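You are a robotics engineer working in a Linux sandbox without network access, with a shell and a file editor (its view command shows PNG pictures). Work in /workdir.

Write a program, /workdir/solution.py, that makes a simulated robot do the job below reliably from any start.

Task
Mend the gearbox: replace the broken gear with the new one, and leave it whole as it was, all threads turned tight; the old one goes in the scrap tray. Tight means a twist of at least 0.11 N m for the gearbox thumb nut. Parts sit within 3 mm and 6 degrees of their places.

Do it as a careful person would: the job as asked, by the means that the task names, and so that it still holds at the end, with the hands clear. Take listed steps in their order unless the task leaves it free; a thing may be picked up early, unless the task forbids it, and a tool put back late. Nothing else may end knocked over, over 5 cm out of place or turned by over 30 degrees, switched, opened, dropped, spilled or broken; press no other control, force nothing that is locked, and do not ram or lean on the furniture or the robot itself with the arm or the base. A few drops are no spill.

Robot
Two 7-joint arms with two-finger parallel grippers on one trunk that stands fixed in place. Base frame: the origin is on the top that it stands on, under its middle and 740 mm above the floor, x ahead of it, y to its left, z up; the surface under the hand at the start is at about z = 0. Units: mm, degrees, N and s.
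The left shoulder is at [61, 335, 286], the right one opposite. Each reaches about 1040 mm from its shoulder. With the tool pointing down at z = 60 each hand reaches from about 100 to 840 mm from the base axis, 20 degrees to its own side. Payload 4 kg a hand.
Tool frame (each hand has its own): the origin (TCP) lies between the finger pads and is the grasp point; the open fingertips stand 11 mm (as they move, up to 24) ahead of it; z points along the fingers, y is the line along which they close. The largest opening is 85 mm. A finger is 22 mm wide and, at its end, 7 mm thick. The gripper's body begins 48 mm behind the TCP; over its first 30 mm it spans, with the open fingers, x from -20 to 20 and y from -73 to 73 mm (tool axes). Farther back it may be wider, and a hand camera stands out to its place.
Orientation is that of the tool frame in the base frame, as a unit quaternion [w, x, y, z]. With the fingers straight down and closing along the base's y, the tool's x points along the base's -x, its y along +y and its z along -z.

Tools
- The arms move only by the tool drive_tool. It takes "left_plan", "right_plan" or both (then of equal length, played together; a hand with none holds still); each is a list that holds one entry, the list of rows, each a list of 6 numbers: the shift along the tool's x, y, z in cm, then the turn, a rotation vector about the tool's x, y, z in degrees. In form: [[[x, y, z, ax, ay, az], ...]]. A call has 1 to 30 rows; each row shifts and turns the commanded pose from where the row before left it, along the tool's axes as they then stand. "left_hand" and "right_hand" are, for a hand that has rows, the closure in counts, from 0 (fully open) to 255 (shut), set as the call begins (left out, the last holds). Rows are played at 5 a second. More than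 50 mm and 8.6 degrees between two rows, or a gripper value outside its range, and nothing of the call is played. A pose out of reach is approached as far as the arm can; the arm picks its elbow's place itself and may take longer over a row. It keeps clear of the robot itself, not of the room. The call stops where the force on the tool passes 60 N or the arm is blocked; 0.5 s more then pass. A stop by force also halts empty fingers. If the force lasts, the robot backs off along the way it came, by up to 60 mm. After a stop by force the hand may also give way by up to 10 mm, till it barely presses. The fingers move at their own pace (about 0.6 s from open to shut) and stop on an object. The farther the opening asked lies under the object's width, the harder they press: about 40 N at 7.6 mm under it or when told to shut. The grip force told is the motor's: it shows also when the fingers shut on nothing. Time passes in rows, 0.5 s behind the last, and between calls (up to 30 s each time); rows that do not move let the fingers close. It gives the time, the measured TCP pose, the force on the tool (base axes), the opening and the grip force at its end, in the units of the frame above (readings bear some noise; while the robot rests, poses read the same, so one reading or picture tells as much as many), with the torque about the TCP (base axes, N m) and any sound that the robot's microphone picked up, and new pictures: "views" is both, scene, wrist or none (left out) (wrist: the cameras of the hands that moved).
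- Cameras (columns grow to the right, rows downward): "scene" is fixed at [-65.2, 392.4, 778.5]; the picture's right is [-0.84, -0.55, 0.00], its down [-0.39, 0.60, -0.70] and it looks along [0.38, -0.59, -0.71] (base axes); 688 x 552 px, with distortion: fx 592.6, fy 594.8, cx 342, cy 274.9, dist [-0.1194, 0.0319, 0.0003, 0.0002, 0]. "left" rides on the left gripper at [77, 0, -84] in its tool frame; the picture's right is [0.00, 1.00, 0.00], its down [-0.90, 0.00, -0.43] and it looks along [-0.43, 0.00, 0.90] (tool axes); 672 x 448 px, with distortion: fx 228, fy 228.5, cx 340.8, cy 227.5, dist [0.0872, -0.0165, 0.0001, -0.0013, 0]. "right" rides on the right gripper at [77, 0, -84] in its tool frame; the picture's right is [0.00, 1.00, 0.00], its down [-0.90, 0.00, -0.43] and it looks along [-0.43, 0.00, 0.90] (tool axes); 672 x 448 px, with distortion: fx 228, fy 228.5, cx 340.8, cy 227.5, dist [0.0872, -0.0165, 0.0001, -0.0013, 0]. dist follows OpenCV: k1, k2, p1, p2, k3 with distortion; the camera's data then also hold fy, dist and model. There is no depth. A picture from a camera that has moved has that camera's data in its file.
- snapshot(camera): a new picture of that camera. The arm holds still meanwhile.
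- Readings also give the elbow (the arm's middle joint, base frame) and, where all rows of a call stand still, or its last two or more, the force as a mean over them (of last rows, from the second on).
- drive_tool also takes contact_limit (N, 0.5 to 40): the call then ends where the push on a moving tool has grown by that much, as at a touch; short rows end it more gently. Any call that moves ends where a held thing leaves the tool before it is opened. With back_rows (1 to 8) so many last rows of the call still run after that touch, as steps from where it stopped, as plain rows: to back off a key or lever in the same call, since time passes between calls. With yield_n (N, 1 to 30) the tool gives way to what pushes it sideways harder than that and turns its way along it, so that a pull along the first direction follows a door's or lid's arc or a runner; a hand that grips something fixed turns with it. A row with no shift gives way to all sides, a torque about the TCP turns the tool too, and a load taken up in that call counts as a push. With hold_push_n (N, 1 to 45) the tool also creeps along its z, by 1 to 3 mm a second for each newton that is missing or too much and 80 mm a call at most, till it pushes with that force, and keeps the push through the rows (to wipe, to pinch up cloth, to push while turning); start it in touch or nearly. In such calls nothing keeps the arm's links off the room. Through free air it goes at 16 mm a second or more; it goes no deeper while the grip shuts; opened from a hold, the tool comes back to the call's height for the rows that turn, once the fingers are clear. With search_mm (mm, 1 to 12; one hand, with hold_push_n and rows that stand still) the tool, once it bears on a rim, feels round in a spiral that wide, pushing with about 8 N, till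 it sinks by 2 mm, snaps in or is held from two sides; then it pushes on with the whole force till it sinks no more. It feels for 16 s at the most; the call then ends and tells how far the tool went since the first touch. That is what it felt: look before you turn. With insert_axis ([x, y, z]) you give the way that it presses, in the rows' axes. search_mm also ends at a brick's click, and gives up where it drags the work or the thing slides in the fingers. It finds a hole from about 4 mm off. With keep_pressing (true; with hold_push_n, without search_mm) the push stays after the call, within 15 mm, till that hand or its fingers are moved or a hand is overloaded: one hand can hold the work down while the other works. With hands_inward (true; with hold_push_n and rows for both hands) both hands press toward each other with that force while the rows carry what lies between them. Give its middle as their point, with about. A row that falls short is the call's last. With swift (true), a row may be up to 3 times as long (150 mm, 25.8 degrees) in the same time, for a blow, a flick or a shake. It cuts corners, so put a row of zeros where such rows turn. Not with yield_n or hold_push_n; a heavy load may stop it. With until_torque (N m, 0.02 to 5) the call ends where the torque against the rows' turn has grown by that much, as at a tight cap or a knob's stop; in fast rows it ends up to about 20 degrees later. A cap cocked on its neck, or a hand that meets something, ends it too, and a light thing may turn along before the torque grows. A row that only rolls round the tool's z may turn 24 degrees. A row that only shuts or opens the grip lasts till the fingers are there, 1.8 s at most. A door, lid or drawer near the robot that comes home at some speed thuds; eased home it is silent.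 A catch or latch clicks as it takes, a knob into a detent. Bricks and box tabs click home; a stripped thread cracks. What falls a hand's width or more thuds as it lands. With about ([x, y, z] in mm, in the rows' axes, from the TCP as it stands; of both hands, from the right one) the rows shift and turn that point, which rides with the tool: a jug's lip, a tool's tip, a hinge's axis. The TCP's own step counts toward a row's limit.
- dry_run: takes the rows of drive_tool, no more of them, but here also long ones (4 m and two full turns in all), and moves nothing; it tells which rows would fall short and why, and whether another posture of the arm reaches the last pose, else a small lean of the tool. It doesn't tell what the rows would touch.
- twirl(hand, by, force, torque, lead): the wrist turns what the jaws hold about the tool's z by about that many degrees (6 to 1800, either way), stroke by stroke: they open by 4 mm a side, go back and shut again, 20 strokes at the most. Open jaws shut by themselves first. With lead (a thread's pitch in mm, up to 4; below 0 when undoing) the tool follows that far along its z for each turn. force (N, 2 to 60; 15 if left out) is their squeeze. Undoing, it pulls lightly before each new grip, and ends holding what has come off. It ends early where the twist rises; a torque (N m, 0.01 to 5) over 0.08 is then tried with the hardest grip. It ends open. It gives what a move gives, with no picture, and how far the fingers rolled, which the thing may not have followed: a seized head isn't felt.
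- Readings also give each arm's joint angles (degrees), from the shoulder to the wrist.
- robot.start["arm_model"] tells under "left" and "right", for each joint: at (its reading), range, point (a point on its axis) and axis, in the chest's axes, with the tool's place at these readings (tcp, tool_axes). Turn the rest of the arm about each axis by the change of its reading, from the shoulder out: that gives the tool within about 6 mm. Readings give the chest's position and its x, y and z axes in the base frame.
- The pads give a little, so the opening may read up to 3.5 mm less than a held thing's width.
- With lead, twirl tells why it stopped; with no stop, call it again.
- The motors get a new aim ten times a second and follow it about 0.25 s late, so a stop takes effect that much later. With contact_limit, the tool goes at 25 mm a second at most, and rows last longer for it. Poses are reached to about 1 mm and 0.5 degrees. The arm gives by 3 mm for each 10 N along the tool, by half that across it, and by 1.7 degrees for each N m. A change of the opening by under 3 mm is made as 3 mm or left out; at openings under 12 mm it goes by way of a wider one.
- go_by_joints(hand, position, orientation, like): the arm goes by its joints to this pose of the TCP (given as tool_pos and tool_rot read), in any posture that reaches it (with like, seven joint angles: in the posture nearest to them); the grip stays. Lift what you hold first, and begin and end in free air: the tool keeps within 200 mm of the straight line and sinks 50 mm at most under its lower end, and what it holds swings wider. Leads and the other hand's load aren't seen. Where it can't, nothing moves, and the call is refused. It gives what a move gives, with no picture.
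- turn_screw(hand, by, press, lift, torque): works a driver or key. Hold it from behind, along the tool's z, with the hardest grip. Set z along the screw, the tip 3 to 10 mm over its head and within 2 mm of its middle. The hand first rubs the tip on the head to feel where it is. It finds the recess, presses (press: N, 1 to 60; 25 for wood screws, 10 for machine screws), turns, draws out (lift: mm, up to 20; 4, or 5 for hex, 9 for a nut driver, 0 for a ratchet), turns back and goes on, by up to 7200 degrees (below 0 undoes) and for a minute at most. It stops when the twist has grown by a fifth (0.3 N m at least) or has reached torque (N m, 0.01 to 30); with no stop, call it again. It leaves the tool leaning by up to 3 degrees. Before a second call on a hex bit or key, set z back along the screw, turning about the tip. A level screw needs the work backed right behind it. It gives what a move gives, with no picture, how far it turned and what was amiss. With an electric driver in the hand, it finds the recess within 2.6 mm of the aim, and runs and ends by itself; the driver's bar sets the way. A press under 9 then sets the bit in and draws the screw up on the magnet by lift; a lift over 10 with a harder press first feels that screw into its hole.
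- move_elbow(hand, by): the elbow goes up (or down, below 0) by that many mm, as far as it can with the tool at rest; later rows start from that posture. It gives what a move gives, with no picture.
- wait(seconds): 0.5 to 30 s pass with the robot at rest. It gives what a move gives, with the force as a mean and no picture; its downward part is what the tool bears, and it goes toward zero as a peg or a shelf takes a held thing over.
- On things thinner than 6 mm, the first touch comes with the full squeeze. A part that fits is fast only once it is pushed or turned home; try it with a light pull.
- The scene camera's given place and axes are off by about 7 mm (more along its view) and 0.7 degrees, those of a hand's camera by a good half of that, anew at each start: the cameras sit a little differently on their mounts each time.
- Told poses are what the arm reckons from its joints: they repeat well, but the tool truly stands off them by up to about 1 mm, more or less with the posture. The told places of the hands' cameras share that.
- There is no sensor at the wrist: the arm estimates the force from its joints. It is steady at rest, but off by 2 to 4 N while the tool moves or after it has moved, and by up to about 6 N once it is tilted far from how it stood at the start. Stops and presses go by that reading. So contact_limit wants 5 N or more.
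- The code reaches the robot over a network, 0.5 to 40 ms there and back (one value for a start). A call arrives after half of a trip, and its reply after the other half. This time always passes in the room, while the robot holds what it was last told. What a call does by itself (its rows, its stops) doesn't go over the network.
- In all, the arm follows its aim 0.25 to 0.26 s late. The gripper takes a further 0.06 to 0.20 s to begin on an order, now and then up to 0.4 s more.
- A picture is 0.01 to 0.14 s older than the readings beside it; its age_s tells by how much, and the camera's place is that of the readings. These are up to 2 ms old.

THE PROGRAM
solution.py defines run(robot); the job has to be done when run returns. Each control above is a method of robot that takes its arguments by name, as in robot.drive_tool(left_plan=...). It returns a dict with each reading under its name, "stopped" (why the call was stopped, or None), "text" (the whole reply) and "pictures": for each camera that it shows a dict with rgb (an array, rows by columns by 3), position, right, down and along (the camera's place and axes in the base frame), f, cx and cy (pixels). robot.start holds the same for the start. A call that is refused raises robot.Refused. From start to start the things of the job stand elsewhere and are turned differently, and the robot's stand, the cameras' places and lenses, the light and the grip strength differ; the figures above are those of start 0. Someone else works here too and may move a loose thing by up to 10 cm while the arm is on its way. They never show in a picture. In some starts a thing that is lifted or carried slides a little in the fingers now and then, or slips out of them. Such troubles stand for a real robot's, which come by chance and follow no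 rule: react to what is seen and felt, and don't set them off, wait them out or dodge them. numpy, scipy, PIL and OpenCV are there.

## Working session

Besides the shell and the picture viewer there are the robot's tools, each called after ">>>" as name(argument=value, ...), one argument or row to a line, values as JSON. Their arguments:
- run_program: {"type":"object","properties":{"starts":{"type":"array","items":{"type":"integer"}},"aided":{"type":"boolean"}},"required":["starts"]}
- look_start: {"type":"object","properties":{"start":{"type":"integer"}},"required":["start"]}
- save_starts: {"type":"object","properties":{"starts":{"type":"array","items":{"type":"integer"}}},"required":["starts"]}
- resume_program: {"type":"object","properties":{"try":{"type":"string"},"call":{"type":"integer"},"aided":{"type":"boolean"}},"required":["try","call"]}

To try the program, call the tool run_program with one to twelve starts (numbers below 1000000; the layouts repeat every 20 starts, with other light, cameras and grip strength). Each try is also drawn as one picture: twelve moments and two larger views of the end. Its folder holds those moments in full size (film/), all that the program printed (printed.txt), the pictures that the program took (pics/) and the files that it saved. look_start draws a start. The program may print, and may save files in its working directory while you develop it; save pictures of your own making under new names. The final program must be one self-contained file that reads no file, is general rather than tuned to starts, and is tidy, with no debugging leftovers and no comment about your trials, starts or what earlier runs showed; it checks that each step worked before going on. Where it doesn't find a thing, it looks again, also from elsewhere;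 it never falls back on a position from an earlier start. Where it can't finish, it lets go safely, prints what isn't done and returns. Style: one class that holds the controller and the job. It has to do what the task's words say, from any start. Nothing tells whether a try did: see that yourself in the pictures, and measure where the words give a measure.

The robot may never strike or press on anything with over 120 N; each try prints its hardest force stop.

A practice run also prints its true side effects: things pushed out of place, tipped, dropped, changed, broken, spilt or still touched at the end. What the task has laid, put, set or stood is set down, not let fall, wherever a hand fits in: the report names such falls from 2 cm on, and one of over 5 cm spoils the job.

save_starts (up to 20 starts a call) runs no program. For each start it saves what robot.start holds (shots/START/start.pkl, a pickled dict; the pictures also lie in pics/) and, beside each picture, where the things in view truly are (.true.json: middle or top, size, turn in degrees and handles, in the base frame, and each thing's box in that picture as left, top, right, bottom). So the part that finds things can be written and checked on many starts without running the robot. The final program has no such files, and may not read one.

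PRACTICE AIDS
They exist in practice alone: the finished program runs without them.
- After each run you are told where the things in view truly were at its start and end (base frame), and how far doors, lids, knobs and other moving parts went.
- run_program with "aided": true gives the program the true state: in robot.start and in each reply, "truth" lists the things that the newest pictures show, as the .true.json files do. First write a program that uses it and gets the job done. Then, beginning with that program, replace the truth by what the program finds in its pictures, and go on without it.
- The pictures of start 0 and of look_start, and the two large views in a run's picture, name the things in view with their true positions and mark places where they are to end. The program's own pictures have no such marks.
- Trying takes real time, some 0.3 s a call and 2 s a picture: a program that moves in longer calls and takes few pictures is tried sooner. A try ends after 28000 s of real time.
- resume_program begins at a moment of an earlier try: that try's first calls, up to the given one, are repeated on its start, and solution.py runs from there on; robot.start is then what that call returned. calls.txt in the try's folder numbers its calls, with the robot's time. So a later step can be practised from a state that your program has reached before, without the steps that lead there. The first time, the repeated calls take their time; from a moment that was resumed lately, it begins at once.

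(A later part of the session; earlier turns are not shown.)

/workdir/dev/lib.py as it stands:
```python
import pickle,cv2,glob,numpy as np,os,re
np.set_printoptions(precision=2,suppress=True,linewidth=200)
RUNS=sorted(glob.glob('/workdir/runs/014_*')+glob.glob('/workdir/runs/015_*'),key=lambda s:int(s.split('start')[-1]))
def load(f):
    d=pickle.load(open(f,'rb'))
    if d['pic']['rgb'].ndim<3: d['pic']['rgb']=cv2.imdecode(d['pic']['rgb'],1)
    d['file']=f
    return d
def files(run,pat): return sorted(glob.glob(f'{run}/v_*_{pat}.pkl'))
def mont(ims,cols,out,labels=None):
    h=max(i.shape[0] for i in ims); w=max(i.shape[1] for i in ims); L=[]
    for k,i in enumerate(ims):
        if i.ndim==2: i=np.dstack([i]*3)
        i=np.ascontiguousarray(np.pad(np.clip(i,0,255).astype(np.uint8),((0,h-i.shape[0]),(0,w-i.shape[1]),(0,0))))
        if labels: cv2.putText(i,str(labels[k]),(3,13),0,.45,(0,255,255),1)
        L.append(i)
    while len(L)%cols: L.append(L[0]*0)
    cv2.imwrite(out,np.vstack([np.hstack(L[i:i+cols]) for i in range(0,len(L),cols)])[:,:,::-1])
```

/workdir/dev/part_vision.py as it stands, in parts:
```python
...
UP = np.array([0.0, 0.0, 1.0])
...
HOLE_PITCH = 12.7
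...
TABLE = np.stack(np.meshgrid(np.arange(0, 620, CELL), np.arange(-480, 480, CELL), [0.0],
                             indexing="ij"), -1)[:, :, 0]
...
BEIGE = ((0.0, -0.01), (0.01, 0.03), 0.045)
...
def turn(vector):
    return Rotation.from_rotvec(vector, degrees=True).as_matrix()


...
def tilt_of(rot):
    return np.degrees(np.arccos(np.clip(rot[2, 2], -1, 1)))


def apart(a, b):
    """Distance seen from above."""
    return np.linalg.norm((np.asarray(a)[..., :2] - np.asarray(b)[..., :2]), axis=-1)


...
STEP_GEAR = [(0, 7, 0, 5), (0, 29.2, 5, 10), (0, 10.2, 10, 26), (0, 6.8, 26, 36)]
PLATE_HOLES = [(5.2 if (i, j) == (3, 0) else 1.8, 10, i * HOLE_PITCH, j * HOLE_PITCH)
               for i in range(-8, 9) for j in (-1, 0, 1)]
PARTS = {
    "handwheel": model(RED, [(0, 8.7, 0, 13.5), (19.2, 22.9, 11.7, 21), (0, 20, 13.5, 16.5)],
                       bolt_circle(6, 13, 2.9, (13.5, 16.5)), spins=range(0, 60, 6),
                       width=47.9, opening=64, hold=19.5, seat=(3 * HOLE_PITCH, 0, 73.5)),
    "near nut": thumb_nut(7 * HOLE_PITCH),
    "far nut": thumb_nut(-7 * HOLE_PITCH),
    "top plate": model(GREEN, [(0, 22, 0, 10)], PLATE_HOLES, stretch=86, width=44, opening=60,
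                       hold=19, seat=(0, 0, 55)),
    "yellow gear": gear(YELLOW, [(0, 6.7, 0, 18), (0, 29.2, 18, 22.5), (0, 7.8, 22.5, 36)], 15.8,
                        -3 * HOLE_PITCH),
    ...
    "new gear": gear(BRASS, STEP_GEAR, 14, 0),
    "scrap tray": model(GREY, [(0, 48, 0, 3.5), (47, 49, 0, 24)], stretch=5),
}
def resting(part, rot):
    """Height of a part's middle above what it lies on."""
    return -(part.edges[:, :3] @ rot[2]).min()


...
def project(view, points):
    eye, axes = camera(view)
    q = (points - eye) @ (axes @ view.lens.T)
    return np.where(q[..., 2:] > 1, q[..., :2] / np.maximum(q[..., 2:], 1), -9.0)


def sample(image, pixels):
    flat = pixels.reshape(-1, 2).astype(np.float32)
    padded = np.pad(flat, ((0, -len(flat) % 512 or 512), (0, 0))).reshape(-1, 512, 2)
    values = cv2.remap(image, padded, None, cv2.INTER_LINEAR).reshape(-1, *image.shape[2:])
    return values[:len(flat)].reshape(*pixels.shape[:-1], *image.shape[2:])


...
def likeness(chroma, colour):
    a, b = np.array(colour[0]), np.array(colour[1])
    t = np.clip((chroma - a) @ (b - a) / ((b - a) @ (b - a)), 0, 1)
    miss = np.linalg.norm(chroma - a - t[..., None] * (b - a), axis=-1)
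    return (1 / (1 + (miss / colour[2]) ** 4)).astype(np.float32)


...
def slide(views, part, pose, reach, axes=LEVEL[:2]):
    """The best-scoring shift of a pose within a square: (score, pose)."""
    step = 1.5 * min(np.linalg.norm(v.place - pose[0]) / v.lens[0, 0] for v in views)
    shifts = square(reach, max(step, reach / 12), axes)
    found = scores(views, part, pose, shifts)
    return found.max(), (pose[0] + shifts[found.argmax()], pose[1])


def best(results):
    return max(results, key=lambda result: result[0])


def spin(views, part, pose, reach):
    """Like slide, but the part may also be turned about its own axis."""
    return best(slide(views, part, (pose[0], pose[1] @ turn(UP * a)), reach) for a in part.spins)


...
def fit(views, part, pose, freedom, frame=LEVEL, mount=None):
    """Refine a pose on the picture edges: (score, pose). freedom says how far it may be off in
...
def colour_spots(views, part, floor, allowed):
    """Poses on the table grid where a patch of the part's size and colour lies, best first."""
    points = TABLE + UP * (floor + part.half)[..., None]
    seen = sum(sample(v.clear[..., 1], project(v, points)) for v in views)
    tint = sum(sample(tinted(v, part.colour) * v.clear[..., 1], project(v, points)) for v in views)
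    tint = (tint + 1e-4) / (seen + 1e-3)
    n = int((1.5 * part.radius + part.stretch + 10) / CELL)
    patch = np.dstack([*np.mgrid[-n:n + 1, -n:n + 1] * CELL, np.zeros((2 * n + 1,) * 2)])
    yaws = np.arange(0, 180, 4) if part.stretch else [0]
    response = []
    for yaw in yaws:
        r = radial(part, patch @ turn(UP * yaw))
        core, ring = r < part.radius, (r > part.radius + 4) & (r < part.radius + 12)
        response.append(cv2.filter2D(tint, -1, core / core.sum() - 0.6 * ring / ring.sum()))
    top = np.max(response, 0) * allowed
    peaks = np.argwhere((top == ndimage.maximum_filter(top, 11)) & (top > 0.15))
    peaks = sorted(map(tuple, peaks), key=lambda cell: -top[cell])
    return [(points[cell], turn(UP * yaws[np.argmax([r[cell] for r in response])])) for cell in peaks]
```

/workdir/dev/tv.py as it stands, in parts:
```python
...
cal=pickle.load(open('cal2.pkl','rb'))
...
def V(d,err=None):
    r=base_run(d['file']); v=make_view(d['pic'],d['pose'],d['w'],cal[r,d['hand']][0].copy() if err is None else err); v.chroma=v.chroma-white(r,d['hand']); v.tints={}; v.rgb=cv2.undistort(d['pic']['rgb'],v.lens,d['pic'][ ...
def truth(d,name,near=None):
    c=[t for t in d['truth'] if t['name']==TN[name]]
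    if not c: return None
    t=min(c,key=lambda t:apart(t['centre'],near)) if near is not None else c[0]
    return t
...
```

```bash
cd /workdir/dev; python - <<'EOF'
s=open('part_vision.py').read()
s=s.replace("tint = (tint + 1e-4) / (seen + 1e-3)","tint = (tint + 0.003) / (seen + 0.01)")
s=s.replace("""    top = np.max(response, 0) * allowed
    peaks = np.argwhere((top == ndimage.maximum_filter(top, 11)) & (top > 0.15))""","""    top = np.max(response, 0) * allowed
    peaks = np.argwhere((top == ndimage.maximum_filter(top, 11)) & (top > 0.2))""")
s=s.replace("""PLATE_HOLES = [(5.2 if (i, j) == (3, 0) else 1.8, 10, i * HOLE_PITCH, j * HOLE_PITCH)
               for i in range(-8, 9) for j in (-1, 0, 1)]""","""PINION_HOLE = (5.2, 10, 3 * HOLE_PITCH, 0)  # counted several times: it alone tells the ends apart
PLATE_HOLES = 4 * [PINION_HOLE] + [(1.8, 10, i * HOLE_PITCH, j * HOLE_PITCH) for i in range(-8, 9)
                                   for j in (-1, 0, 1) if (i, j) != (3, 0)]""")
s=s.replace("""PLATE_HOLES, stretch=86, width=44, opening=60,
                       hold=19, seat=(0, 0, 55)),""","""PLATE_HOLES, stretch=86,
                       spins=(-2, 0, 2, 178, 180, 182), width=44, opening=60, hold=19,
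                       seat=(0, 0, 55)),""")
s=s.replace("stretch=5),","stretch=5, spins=range(0, 180, 6)),")
s+='''

def tumbles():
    """Rotations that point a part's axis every way."""
    for tilt in np.linspace(0, 180, 15):
        for bearing in np.linspace(0, 360, int(26 * np.sin(np.radians(tilt))) + 1, endpoint=False):
            yield turn(UP * bearing) @ turn([0, tilt, 0])


def locate(views, part, floor, allowed, tumbled=False):
    """The best (score, pose) of a loose part on the table grid's allowed cells. floor holds the
    height of what it would lie on; only a tumbled part is tried in other ways than upright."""
    found = [(0.0, None)]
    for place, rot in colour_spots(views, part, floor, allowed)[:4]:
        ground = place[2] - part.half
        lift = 8 if ground or tumbled and part.stretch else 0.2
        guesses = [(place, rot)]
        if tumbled and not part.stretch:
            lying = [(np.r_[place[:2], ground + resting(part, r)], r) for r in tumbles()]
            ranked = sorted((slide(views[:1], part, pose, 4 + part.radius / 3) for pose in lying),
                            key=lambda result: -result[0])
            guesses += [(place, turn([0, 180, 0]))] + [pose for _, pose in ranked[:6]]
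        for pose in guesses:
            lean = 6 if ground or tumbled and part.stretch or 1 < tilt_of(pose[1]) < 179 else 0.1
            if not part.stretch:
                pose = slide(views, part, pose, 10)[1]
            pose = spin(views, part, pose, 12 if part.stretch else 4)[1]
            found.append(fit(views, part, pose, [4, 4, max(lift, lean / 4), lean, lean, 4]))
    return best(found)
'''
open('part_vision.py','w').write(s)
EOF
cat > t10.py <<'EOF'
from tv import *
import time
F=np.zeros(TABLE.shape[:2]); ims=[]
for r in RUNS[1:]:
    ds=[load(f) for f in files(r,'survey_')]; vs=[V(d) for d in ds]; G=cal[r,'right'][1]; line_=r[-7:]
    off=(abs(TABLE[...,0]-G[0])>55)|(abs(TABLE[...,1]-G[1])>130)
    for n in('new gear','scrap tray'):
        t=truth(ds[0],n) or truth(ds[1],n); t0=time.time(); s,p=locate(vs,PARTS[n],F,off); t1=time.time()
        s2,p2=locate(vs,PARTS[n],F,off&(apart(TABLE,t['centre'])>70))
        line_+=' | %s %.2f %s decoy %.2f %.1fs'%(n,s,(p[0]-t['centre'])[:2].round(1),s2,t1-t0)
    print(line_)
    cvs=vs+[V(load(f)) for f in files(r,'cal_')]
    def free(vs):
        return np.max([sample(likeness(cv2.GaussianBlur(v.chroma,(0,0),1.5),BEIGE)*v.clear[...,1]*(v.busy<.05**2),project(v,TABLE)) for v in vs],0)
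    im=sample(vs[0].rgb,project(vs[0],TABLE))*.5+sample(vs[1].rgb,project(vs[1],TABLE))*.5; im[...,2]+=(free(cvs)<.5)*120; ims.append(im)
mont(ims[:12],4,'a.png',[r[-7:] for r in RUNS[1:]])
EOF
python t10.py
```

```text
_start1 | new gear 0.48 [-0.1 -1. ] decoy 0.09 0.3s | scrap tray 0.64 [ 0.1 -0.4] decoy 0.26 1.6s
_start2 | new gear 0.50 [0.9 0.3] decoy 0.08 0.3s | scrap tray 0.70 [1.5 0.3] decoy 0.15 1.4s
_start3 | new gear 0.51 [1.9 0.5] decoy 0.09 0.3s | scrap tray 0.68 [2.3 2.2] decoy 0.33 1.5s
_start4 | new gear 0.48 [1.8 0.5] decoy 0.06 0.3s | scrap tray 0.69 [1.3 2.1] decoy 0.25 1.4s
_start5 | new gear 0.48 [ 0.7 -1.9] decoy 0.07 0.3s | scrap tray 0.66 [ 2.1 -0.3] decoy 0.25 1.4s
_start6 | new gear 0.54 [ 1.7 -1.3] decoy 0.08 0.3s | scrap tray 0.64 [0.4 0.9] decoy 0.27 1.3s
_start7 | new gear 0.49 [ 2.2 -0.4] decoy 0.06 0.2s | scrap tray 0.63 [0.9 0.5] decoy 0.23 1.3s
_start8 | new gear 0.48 [ 2.3 -0.4] decoy 0.06 0.3s | scrap tray 0.63 [0.8 1.4] decoy 0.23 1.5s
_start9 | new gear 0.45 [1.6 0.8] decoy 0.06 0.3s | scrap tray 0.65 [1.4 1.4] decoy 0.26 1.5s
start11 | new gear 0.42 [-0.6  1.1] decoy 0.07 0.3s | scrap tray 0.59 [-2.9  3. ] decoy 0.16 1.2s
start12 | new gear 0.44 [-0.5 -0.4] decoy 0.07 0.4s | scrap tray 0.69 [ 1.4 -0.1] decoy 0.32 1.3s
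start14 | new gear 0.47 [-0.  -1.6] decoy 0.07 0.2s | scrap tray 0.68 [-0.2 -0.6] decoy 0.09 1.2s
start15 | new gear 0.49 [ 1.  -1.4] decoy 0.06 0.3s | scrap tray 0.63 [2.6 1.1] decoy 0.06 1.1s
start17 | new gear 0.47 [ 0.6 -0.1] decoy 0.09 0.3s | scrap tray 0.64 [-2.  -1.8] decoy 0.33 1.4s
```

View /workdir/dev/a.png

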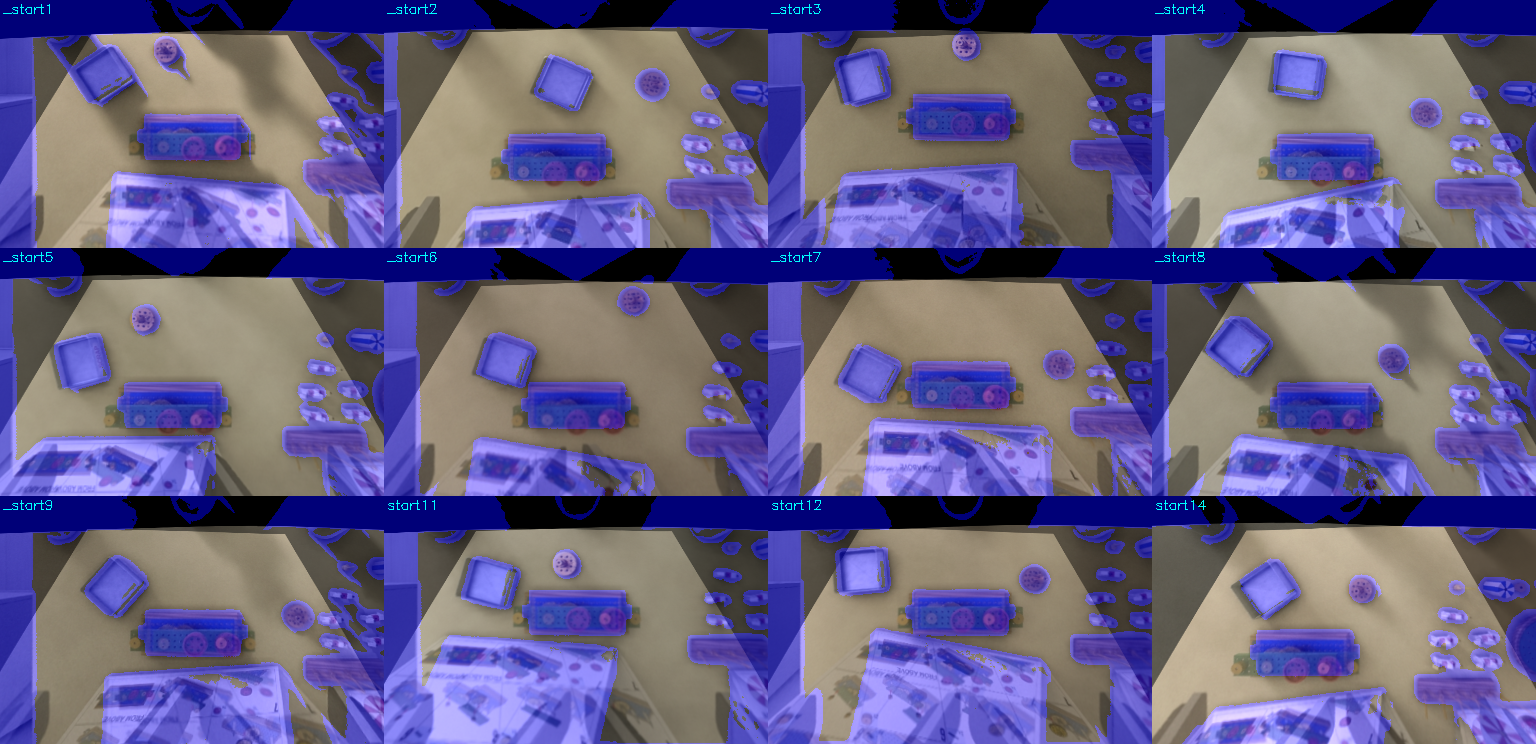

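```bash
cd /workdir; ls; ls dev; cat dev/a2.py
```

```text
dev
pics
runs
shots
solution.py
start0
a.png
a1.py
a2.py
a2_keep.py
b.png
base.py
c.png
cal.pkl
cal2.pkl
e1.py
e10.py
e11.py
e12.py
e2.py
e3.py
e4.py
e5.py
e6.py
e7.py
e8.py
e9.py
lib.py
m_left0.png
m_left1.png
m_right0.png
m_right1.png
m_scene0.png
m_scene1.png
mk.sh
mont.py
part_vision.py
show.py
summ.py
t1.py
t10.py
t2.py
t3.py
t4.py
t5.py
t6.py
t7.py
t8.py
t9.py
tv.py
vis0.py
vis1.py
import numpy as np, cv2, pickle, time
from scipy.spatial.transform import Rotation as Rot
from scipy import ndimage
np.set_printoptions(precision=1,suppress=True,linewidth=200)
DOWN=np.diag([-1.,1,-1])
def quat(q): return Rot.from_quat([q[1],q[2],q[3],q[0]]).as_matrix()
def toq(R):
    q=Rot.from_matrix(R).as_quat(); return [float(q[3]),*map(float,q[:3])]
def Rz(a): return Rot.from_euler('z',a,degrees=True).as_matrix()
def Y(a): return Rz(a)@DOWN
def cnt(w): return int(np.clip(round(255*(1-w/85.)),0,255))
def yaw_of(R): return np.degrees(np.arctan2(-R[0,1],R[1,1]))
Z=[0.]*6
BASE={'left':np.array([60.,330]),'right':np.array([60.,-330])}
P={'wheel':dict(n='red handwheel',w=47.9,o=64,hold=30,foot=63,at=38.1,r=24,h=21),
   'nutA':dict(n='gearbox thumb nut',w=22.3,o=40,hold=26,foot=60,at=88.9,r=12,h=12),
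   'nutB':dict(n='gearbox thumb nut',w=22.3,o=40,hold=26,foot=60,at=-88.9,r=12,h=12),
   'plate':dict(n='green top plate',w=44,o=60,hold=24,foot=50.5,at=0,r=22,h=10),
   'yellow':dict(n='yellow gear',w=15.8,o=34,hold=51,foot=22,at=-38.1,r=28,h=36),
   'broken':dict(n='broken gear',w=14,o=34,hold=51,foot=22,at=0,r=28,h=36),
   'new':dict(n='new gear',w=14,o=34,hold=51,foot=22,at=0,r=28,h=36)}
class Lost(Exception): pass
class A:
    def __init__(s,robot):
        s.r=robot; s.last=robot.start; s.n=0; s.cmd={}; s.h='right'; s.T={}; s.pos={}; s.t0=time.time()
        for h in BASE: s.cmd[h]=s.pose(h)
        s.learn(robot.start)
    def learn(s,res):
        s.truth=[t for t in res.get('truth') or [] if 'centre' in t]
        for t in s.truth: s.T[t['name']]=t
    def pose(s,h=None):
        h=h or s.h; return np.array(s.last[h+'_tool_pos'],float),quat(s.last[h+'_tool_rot'])
    def bearing(s,p): d=np.array(p[:2])-BASE[s.h]; return np.degrees(np.arctan2(d[1],d[0]))
    def unwrap(s,p,yaw): b=s.bearing(p); return b+(yaw-b)%360
    def note(s,res,tag):
        s.last=res; h=s.h; p,R=s.pose(); c,C=s.cmd[h]
        print('%6.1f %-8s'%(res['time'],tag),h[0],p,'yaw %.1f'%yaw_of(R),'e',p-c,Rot.from_matrix(R@C.T).as_rotvec(degrees=True),'F',res[h+'_ft_force'],'Tz',res[h+'_wrist_torque'][2],'w',res[h+'_grip_width'],res[h+'_gripper_force'],'j',np.round(res[h+'_joint angles']).astype(int)[[2,6]],(res['stopped'] or '')[:200])
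        for l in res['text'].split('\n'):
            if not any(l.startswith(k) for k in ['left_','right_','chest','time','left joints','right joints','truth','stopped']): print('    TEXT',l[:300])
        return res
    def raw(s,rows,grip=None,tag='raw',**k):
        h=s.h; p,R=s.cmd[h]; rows=[[*np.round(r[:3],2),*np.round(r[3:],1)] for r in rows]
        for r in rows:
            p=p+R@np.array(r[:3])*10; R=R@Rot.from_rotvec(r[3:],degrees=True).as_matrix()
        p0=s.cmd[h][0]; s.cmd[h]=(p,R)
        a={h+'_plan':[[list(map(float,r)) for r in rows]]}
        if grip is not None: a[h+'_hand']=int(grip)
        res=s.note(s.r.drive_tool(**a,**k),tag)
        if 'search_mm' in k or 'measured one' in (res['stopped'] or ''): s.cmd[h]=s.pose()
        elif res['stopped'] or 'hold_push_n' in k:
            if np.linalg.norm((p-p0)[:2])<.3: s.cmd[h]=(np.array([p[0],p[1],s.pose()[0][2]]),R)
            else: s.cmd[h]=s.pose()
        return res
    def go(s,p,yaw=None,grip=None,step=45,tag='go',**k):
        p0,R0=s.cmd[s.h]; p=np.array(p,float); y0=yaw_of(R0); yaw=y0 if yaw is None else yaw
        dy=s.unwrap(p,yaw)-s.unwrap(p0,y0)
        rest=Rot.from_matrix(Y(y0)@R0.T).as_rotvec()
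        n=max(1,int(np.ceil(max(np.linalg.norm(p-p0)/step,abs(dy)/8))))
        rows=[]; q,Q=p0,R0
        for i in range(1,n+1):
            Ri=Rz(dy*i/n)@Rot.from_rotvec(rest*i/n).as_matrix()@R0
            sh=np.round(Q.T@(p0+(p-p0)*i/n-q)/10,2); tu=np.round(Rot.from_matrix(Q.T@Ri).as_rotvec(degrees=True),1)
            rows.append([*sh,*tu]); q=q+Q@sh*10; Q=Q@Rot.from_rotvec(tu,degrees=True).as_matrix()
        while rows:
            res=s.raw(rows[:30],grip,tag,**k); rows=rows[30:]
            if res['stopped']: break
        return res
    def syncz(s): s.cmd[s.h][0][2]=s.pose()[0][2]
    def up(s,z,**k): return s.go([*s.cmd[s.h][0][:2],z],**k)
    def jgo(s,p,yaw):
        h=s.h; sg=1 if h=='right' else -1; b=s.bearing(p)
        like=[sg*b,20,0,95,0,65,sg*((yaw-b)%360-180)]
        s.cmd[h]=(np.array(p,float),Y(yaw))
        return s.note(s.r.go_by_joints(hand=h,position=[float(v) for v in p],orientation=toq(Y(yaw)),like=[float(v) for v in like]),'jgo')
    def grip(s,c): return s.raw([Z],c,'grip')
    def dither(s,n=6):
        rows=[];prev=np.zeros(6)
        for k in range(n):
            cur=np.array([.03,.03,.03,.1,.1,.1])*(n-1-k)*(-1)**k
            rows.append(cur-prev); prev=cur
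        c=s.cmd[s.h][0].copy(); r=s.raw(rows,tag='dither')
        e=s.pose()[0]-s.cmd[s.h][0]
        if np.abs(e).max()>1:
            print('   resync'); s.cmd[s.h]=(s.cmd[s.h][0]+e*(abs(e)>.7),s.cmd[s.h][1]); s.go(c)
        return r
    def snap(s,name,part=None):
        res=s.r.snapshot(camera=s.h); pic=dict(res['pictures'][s.h]); s.n+=1
        pic['rgb']=cv2.imencode('.png',pic['rgb'])[1]
        s.learn(res)
        pickle.dump({'pic':pic,'truth':s.truth,'pose':s.pose(),'hand':s.h,'w':s.last[s.h+'_grip_width']},open('v_%03d_%s_%s.pkl'%(s.n,name,part or ''),'wb'))
        if part:
            t=s.see(part,s.pose()[0] if name in('grasped','held','over','touch','in','down') else s.pos[part])
            if t: print('    TRUTH',s.n,name,part,t['centre'],t['yaw'],'tilt',t['tilt'],'in tool',s.pose()[1].T@(np.array(t['centre'])-s.pose()[0]))
            else: print('    TRUTH',s.n,name,part,'unseen')
            return t
    def see(s,part,near):
        c=[t for t in s.truth if t['name']==P[part]['n']]
        return min(c,key=lambda t:np.linalg.norm(np.array(t['centre'][:2])-near[:2])) if c else None
    def seat(s,part): return s.G+[-0.6,P[part]['at']]
    def use(s,h):
        if h!=s.h:
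            s.rest(); s.h=h
            s.go([330,(1 if h=='left' else -1)*170,330],90 if h=='left' else -90)
    def rest(s):
        sg=1 if s.h=='left' else -1
        s.up(330); s.go([450,sg*440,380],90*sg)
    def reach(s,h,p): return 255<np.linalg.norm(np.array(p[:2])-BASE[h])<700
    def yaw0(s,p):
        y=90 if s.h=='left' else -90
        for d in (0,30,-30,60,-60,90,-90):
            c=np.array(p[:2])+(Y(y+d)@[77,0,0])[:2]
            if 20<(y+d-s.bearing(p))%360<340 and np.hypot(*c)>135: return y+d
    def spots(s):
        X,Yy=np.meshgrid(np.arange(60,480,4.),np.arange(-400,400,4.),indexing='ij')
        occ=(abs(X-s.G[0])<48)&(abs(Yy-s.G[1])<135)|(np.hypot(X,Yy)<70)|(X>s.G[0]+70)|(Yy>285)|(Yy<-370)|(X<70)
        for n,r in(('new gear',30),('scrap tray',75)): occ|=np.hypot(X-s.T[n]['centre'][0],Yy-s.T[n]['centre'][1])<r
        s.park={}
        for part in['plate','wheel','yellow','nutA','nutB']:
            D=ndimage.distance_transform_edt(~occ)*4; C=D-P[part]['r']
            if part=='plate': C=ndimage.minimum_filter1d(C,47,axis=1,mode='constant',cval=-99)
            seat=s.seat(part)
            sc=np.minimum(C,45)-.06*np.hypot(X-seat[0],Yy-seat[1])-1000*(np.hypot(X-60,Yy+330)<260)-1000*(np.hypot(X,Yy)<135)
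            i=np.unravel_index(sc.argmax(),sc.shape); p=np.array([X[i],Yy[i]]); s.park[part]=p; print('park',part,p,C[i])
            occ|=np.hypot(X-p[0],np.maximum(abs(Yy-p[1])-(92 if part=='plate' else 0),0))<P[part]['r']+(5 if part=='plate' else 0)
    def lost(s,res,part):
        if abs(res[s.h+'_grip_width']-P[part]['w'])>3 or 'left' in (res['stopped'] or '').replace('left hand',''):
            print('!!! LOST',part); s.pos[part]=s.pose()[0][:2]; s.snap('lost',part); s.grip(0); s.up(200); s.snap('lost2',part)
            t=s.see(part,s.pose()[0]); s.pos[part]=np.array(t['centre'][:2]); raise Lost()
    def setdown(s,part,p,floor=0,yaw=None):
        d=P[part]; yaw=s.yaw0(p) if yaw is None else yaw
        s.lost(s.go([*p,d['hold']+85],yaw),part); s.snap('over',part)
        s.lost(s.up(d['hold']+floor+10),part); s.up(d['hold']+floor-8,step=3,contact_limit=6); s.snap('down',part)
        s.pos[part]=p; s.grip(cnt(d['o'])); s.up(d['hold']+40); s.syncz(); s.snap('parked',part); s.up(125)
    def takeoff(s,part):
        d=P[part]; p=s.seat(part); s.pos[part]=p; yaw=90 if s.h=='left' else -90; z=d['foot']+d['hold']
        s.up(max(125,s.cmd[s.h][0][2])); s.go([*p,125],yaw,grip=cnt(d['o'])); s.snap('seated',part)
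        s.up(z,step=15)
        if 'nut' in part:
            b=s.bearing(p); s.raw([[0,0,0,0,0,(s.unwrap(p,yaw)-b-60)/10]]*10,cnt(32)); s.dither()
            for i in range(14):
                f0=s.last[s.h+'_ft_force'][2]
                r=s.raw([Z]*3+[[0,0,-.01*(j%3>0),0,0,-23] for j in range(12)]+[[0,0,-.4,0,0,0]],255,'undo')
                if s.cmd[s.h][0][2]-s.pose()[0][2]<1.6 and r[s.h+'_ft_force'][2]-f0>-5: break
                s.raw([[0,0,.4,0,0,0]]+[Z]*2+[[0,0,0,0,0,23]]*12,cnt(32),'back')
            s.snap('grasped',part); s.lost(s.up(s.pose()[0][2]+8,step=3,grip=255),part)
        else:
            s.dither(); s.grip(255); s.snap('grasped',part)
            s.lost(s.up(z+16,step=2),part); s.snap('held',part)
        s.lost(s.up(d['hold']+85,step=6),part); s.snap('held',part)
    def pick(s,part):
        d=P[part]
        for k in range(4):
            p=s.pos[part]
            if not s.reach(s.h,p): s.use('left' if s.h=='right' else 'right')
            yaw=s.yaw0(p)
            s.up(max(125,s.cmd[s.h][0][2])); s.go([*p,125],yaw,grip=0); t=s.snap('hover',part)
            if t is None: s.up(250); t=s.snap('hover',part)
            q=np.array(t['centre'][:2])-[.6,0]
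            if t['tilt']>5 or t['foot_top_z'][0]>5: raise RuntimeError('odd pose')
            if np.linalg.norm(q-p)>15: print('!!! MOVED',part,q-p); s.pos[part]=q; continue
            if part=='plate':
                yaw=t['yaw']+(180 if s.h=='left' else 0)
            s.go([*q,d['hold']+30],yaw,grip=cnt(d['o'])); t=s.snap('near',part); q2=np.array(t['centre'][:2])-[.6,0]
            if np.linalg.norm(q2-q)>2: print('!!! MOVED2',part,q2-q); s.pos[part]=q2; continue
            s.up(d['hold'],step=15); s.dither(); s.snap('around',part); r=s.grip(255); s.snap('grasped',part)
            if abs(r[s.h+'_grip_width']-d['w'])>2: print('!!! MISS'); s.grip(0); continue
            s.lost(s.up(d['hold']+85,step=20),part); s.snap('held',part); return
        raise RuntimeError('no pick')
    def puton(s,part):
        d=P[part]; p=s.seat(part); yaw=90 if s.h=='left' else -90; z=d['foot']+d['hold']
        if 'nut' in part: yaw=s.bearing(p)-24
        s.lost(s.go([*p,d['hold']+85],yaw),part); s.dither(); t=s.snap('over',part)
        off=np.array(t['centre'])-s.pose()[0]-[.6,0,0]; dz=-off[2]-(d['hold']-d['h']/2)
        if t['tilt']>3 or np.linalg.norm(off[:2])>1.8 or abs(dz)>2: print('!!! SLID',part,off,dz,t['tilt'])
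        if t['tilt']>3:
            s.setdown(part,s.pos[part],floor=10); raise Lost()
        if np.linalg.norm(off[:2])>1.3: s.go([*(p-off[:2]),d['hold']+85]); s.dither()
        if abs(dz)>1.5: z+=dz
        s.up(z-4,step=3,contact_limit=7); s.snap('touch',part)
        slack=7 if 'nut' in part else 3.5
        if s.pose()[0][2]>z+slack:
            print('!!! STUCK',part); s.raw([Z]*3,hold_push_n=8,search_mm=5); s.snap('touch',part)
            if s.pose()[0][2]>z+slack: s.up(z-4,step=3,contact_limit=7); s.snap('touch',part)
        if 'nut' in part:
            def nut(r): return [t['yaw'] for t in r['truth'] if 'nut' in t['name'] and abs(t['centre'][1]-p[1])<5 and t['centre'][2]>50][:1]
            def sweep(g):
                s.raw([Z]*3,g,'grip'); L=[]; 
                for j in range(12):
                    r=s.r.drive_tool(**{s.h+'_plan':[[[0,0,0,0,0,3]]]}); L.append(r[s.h+'_wrist_torque'][2])
                    s.cmd[s.h]=(s.cmd[s.h][0],s.cmd[s.h][1]@Rz(3))
                s.last=r; print('   SWEEP',g,np.round(L,2).tolist(),'mean %.3f'%np.mean(L[3:]),nut(r)); return np.mean(L[3:])
            for i in range(12):
                dz=max(0,min(.8,s.cmd[s.h][0][2]-86.3)); k=int(round(dz*10))
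                r=s.raw([Z]*3+[[0,0,.1 if i==0 else 0,0,0,0]]+[[0,0,.01*(j<k),0,0,23] for j in range(12)],cnt(17),'screw'); print('   NUT',nut(r))
                if i==0: s.raw([[0,0,-.4,0,0,0],Z],tag='pull'); s.raw([[0,0,.4,0,0,0]],tag='unpull'); s.snap('in',part)
                s.raw([Z]*3+[[0,0,0,0,0,-23]]*12,cnt(32),'back')
                if i==0: s.go([*p,s.cmd[s.h][0][2]]); s.dither()
                if i>=7:
                    a=sweep(cnt(32)); b=sweep(255); s.snap('in',part)
                    s.raw([Z]*3+[[0,0,0,0,0,-18]]*4,cnt(32),'back')
                    if b-a>.15: break
            s.grip(cnt(40)); s.up(125)
        else:
            s.grip(cnt(d['o'])); s.up(125)
        s.pos[part]=p
        if part=='wheel':
            s.snap('seated',part); s.go([*p,112],grip=255); s.grip(255); s.up(98,step=2,contact_limit=6)
            s.raw([Z]*10,hold_push_n=25,tag='press'); s.raw([Z]*10,hold_push_n=45,tag='press'); s.up(140); s.syncz(); s.up(125)
        s.go([*p,125],yaw if 'nut' not in part else (90 if s.h=='left' else -90),grip=0); s.snap('seated',part)
    def job(s):
        for h,sg in(('left',1),('right',-1)):
            s.h=h; s.up(max(320,s.cmd[h][0][2])); s.jgo([280,sg*170,320],0); s.snap('survey')
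        s.G=np.array(s.T['green top plate']['centre'][:2])
        s.h='right'; s.rest()
        for h,sg in(('left',1),('right',-1)):
            s.h=h; s.go([*s.G,320],0)
            s.go([*(s.G+[20,0]),140],0); s.snap('cal')
            s.go([*(s.G+[0,-sg*-30]),140],sg*90); s.snap('cal')
            s.go([*(s.G+[0,-sg*40]),115],sg*90); s.snap('cal')
            s.go([*(s.G+[0,-sg*30]),140],sg*270); s.snap('cal')
            s.go([*(s.G+[0,0]),140],sg*90)
            if h=='left': s.rest()
        s.spots(); s.pos['new']=np.array(s.T['new gear']['centre'][:2])
        tray=np.array(s.T['scrap tray']['centre'][:2])
        for part in['wheel','nutA','nutB','plate','yellow','broken']:
            if part=='broken' and not s.reach('right',tray): s.use('left')
            on=True
            for k in range(3):
                try:
                    s.takeoff(part) if on else s.pick(part)
                    if part=='broken':
                        s.lost(s.go([*tray,140],s.yaw0(tray)),part); s.snap('tray'); s.setdown('broken',np.array(s.T['scrap tray']['centre'][:2]),4)
                    else: s.setdown(part,s.park[part],yaw=-90 if part=='plate' else None)
                    break
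                except Lost:
                    t=s.see(part,s.pos[part]); on=np.linalg.norm(s.pos[part]-s.seat(part))<3
                    if not on and(t['tilt']>5 or t['foot_top_z'][0]>5): raise RuntimeError('odd pose')
                    if not on and part!='broken': break
        for part in['new','yellow','plate','nutA','nutB','wheel']:
            if part=='yellow': s.use('right')
            for k in range(3):
                try: s.pick(part); s.puton(part); break
                except Lost: pass
        s.up(250); s.snap('end'); print('real time',time.time()-s.t0)
def run(robot):
    try: A(robot).job()
    except Exception:
        import traceback; print(traceback.format_exc())
```

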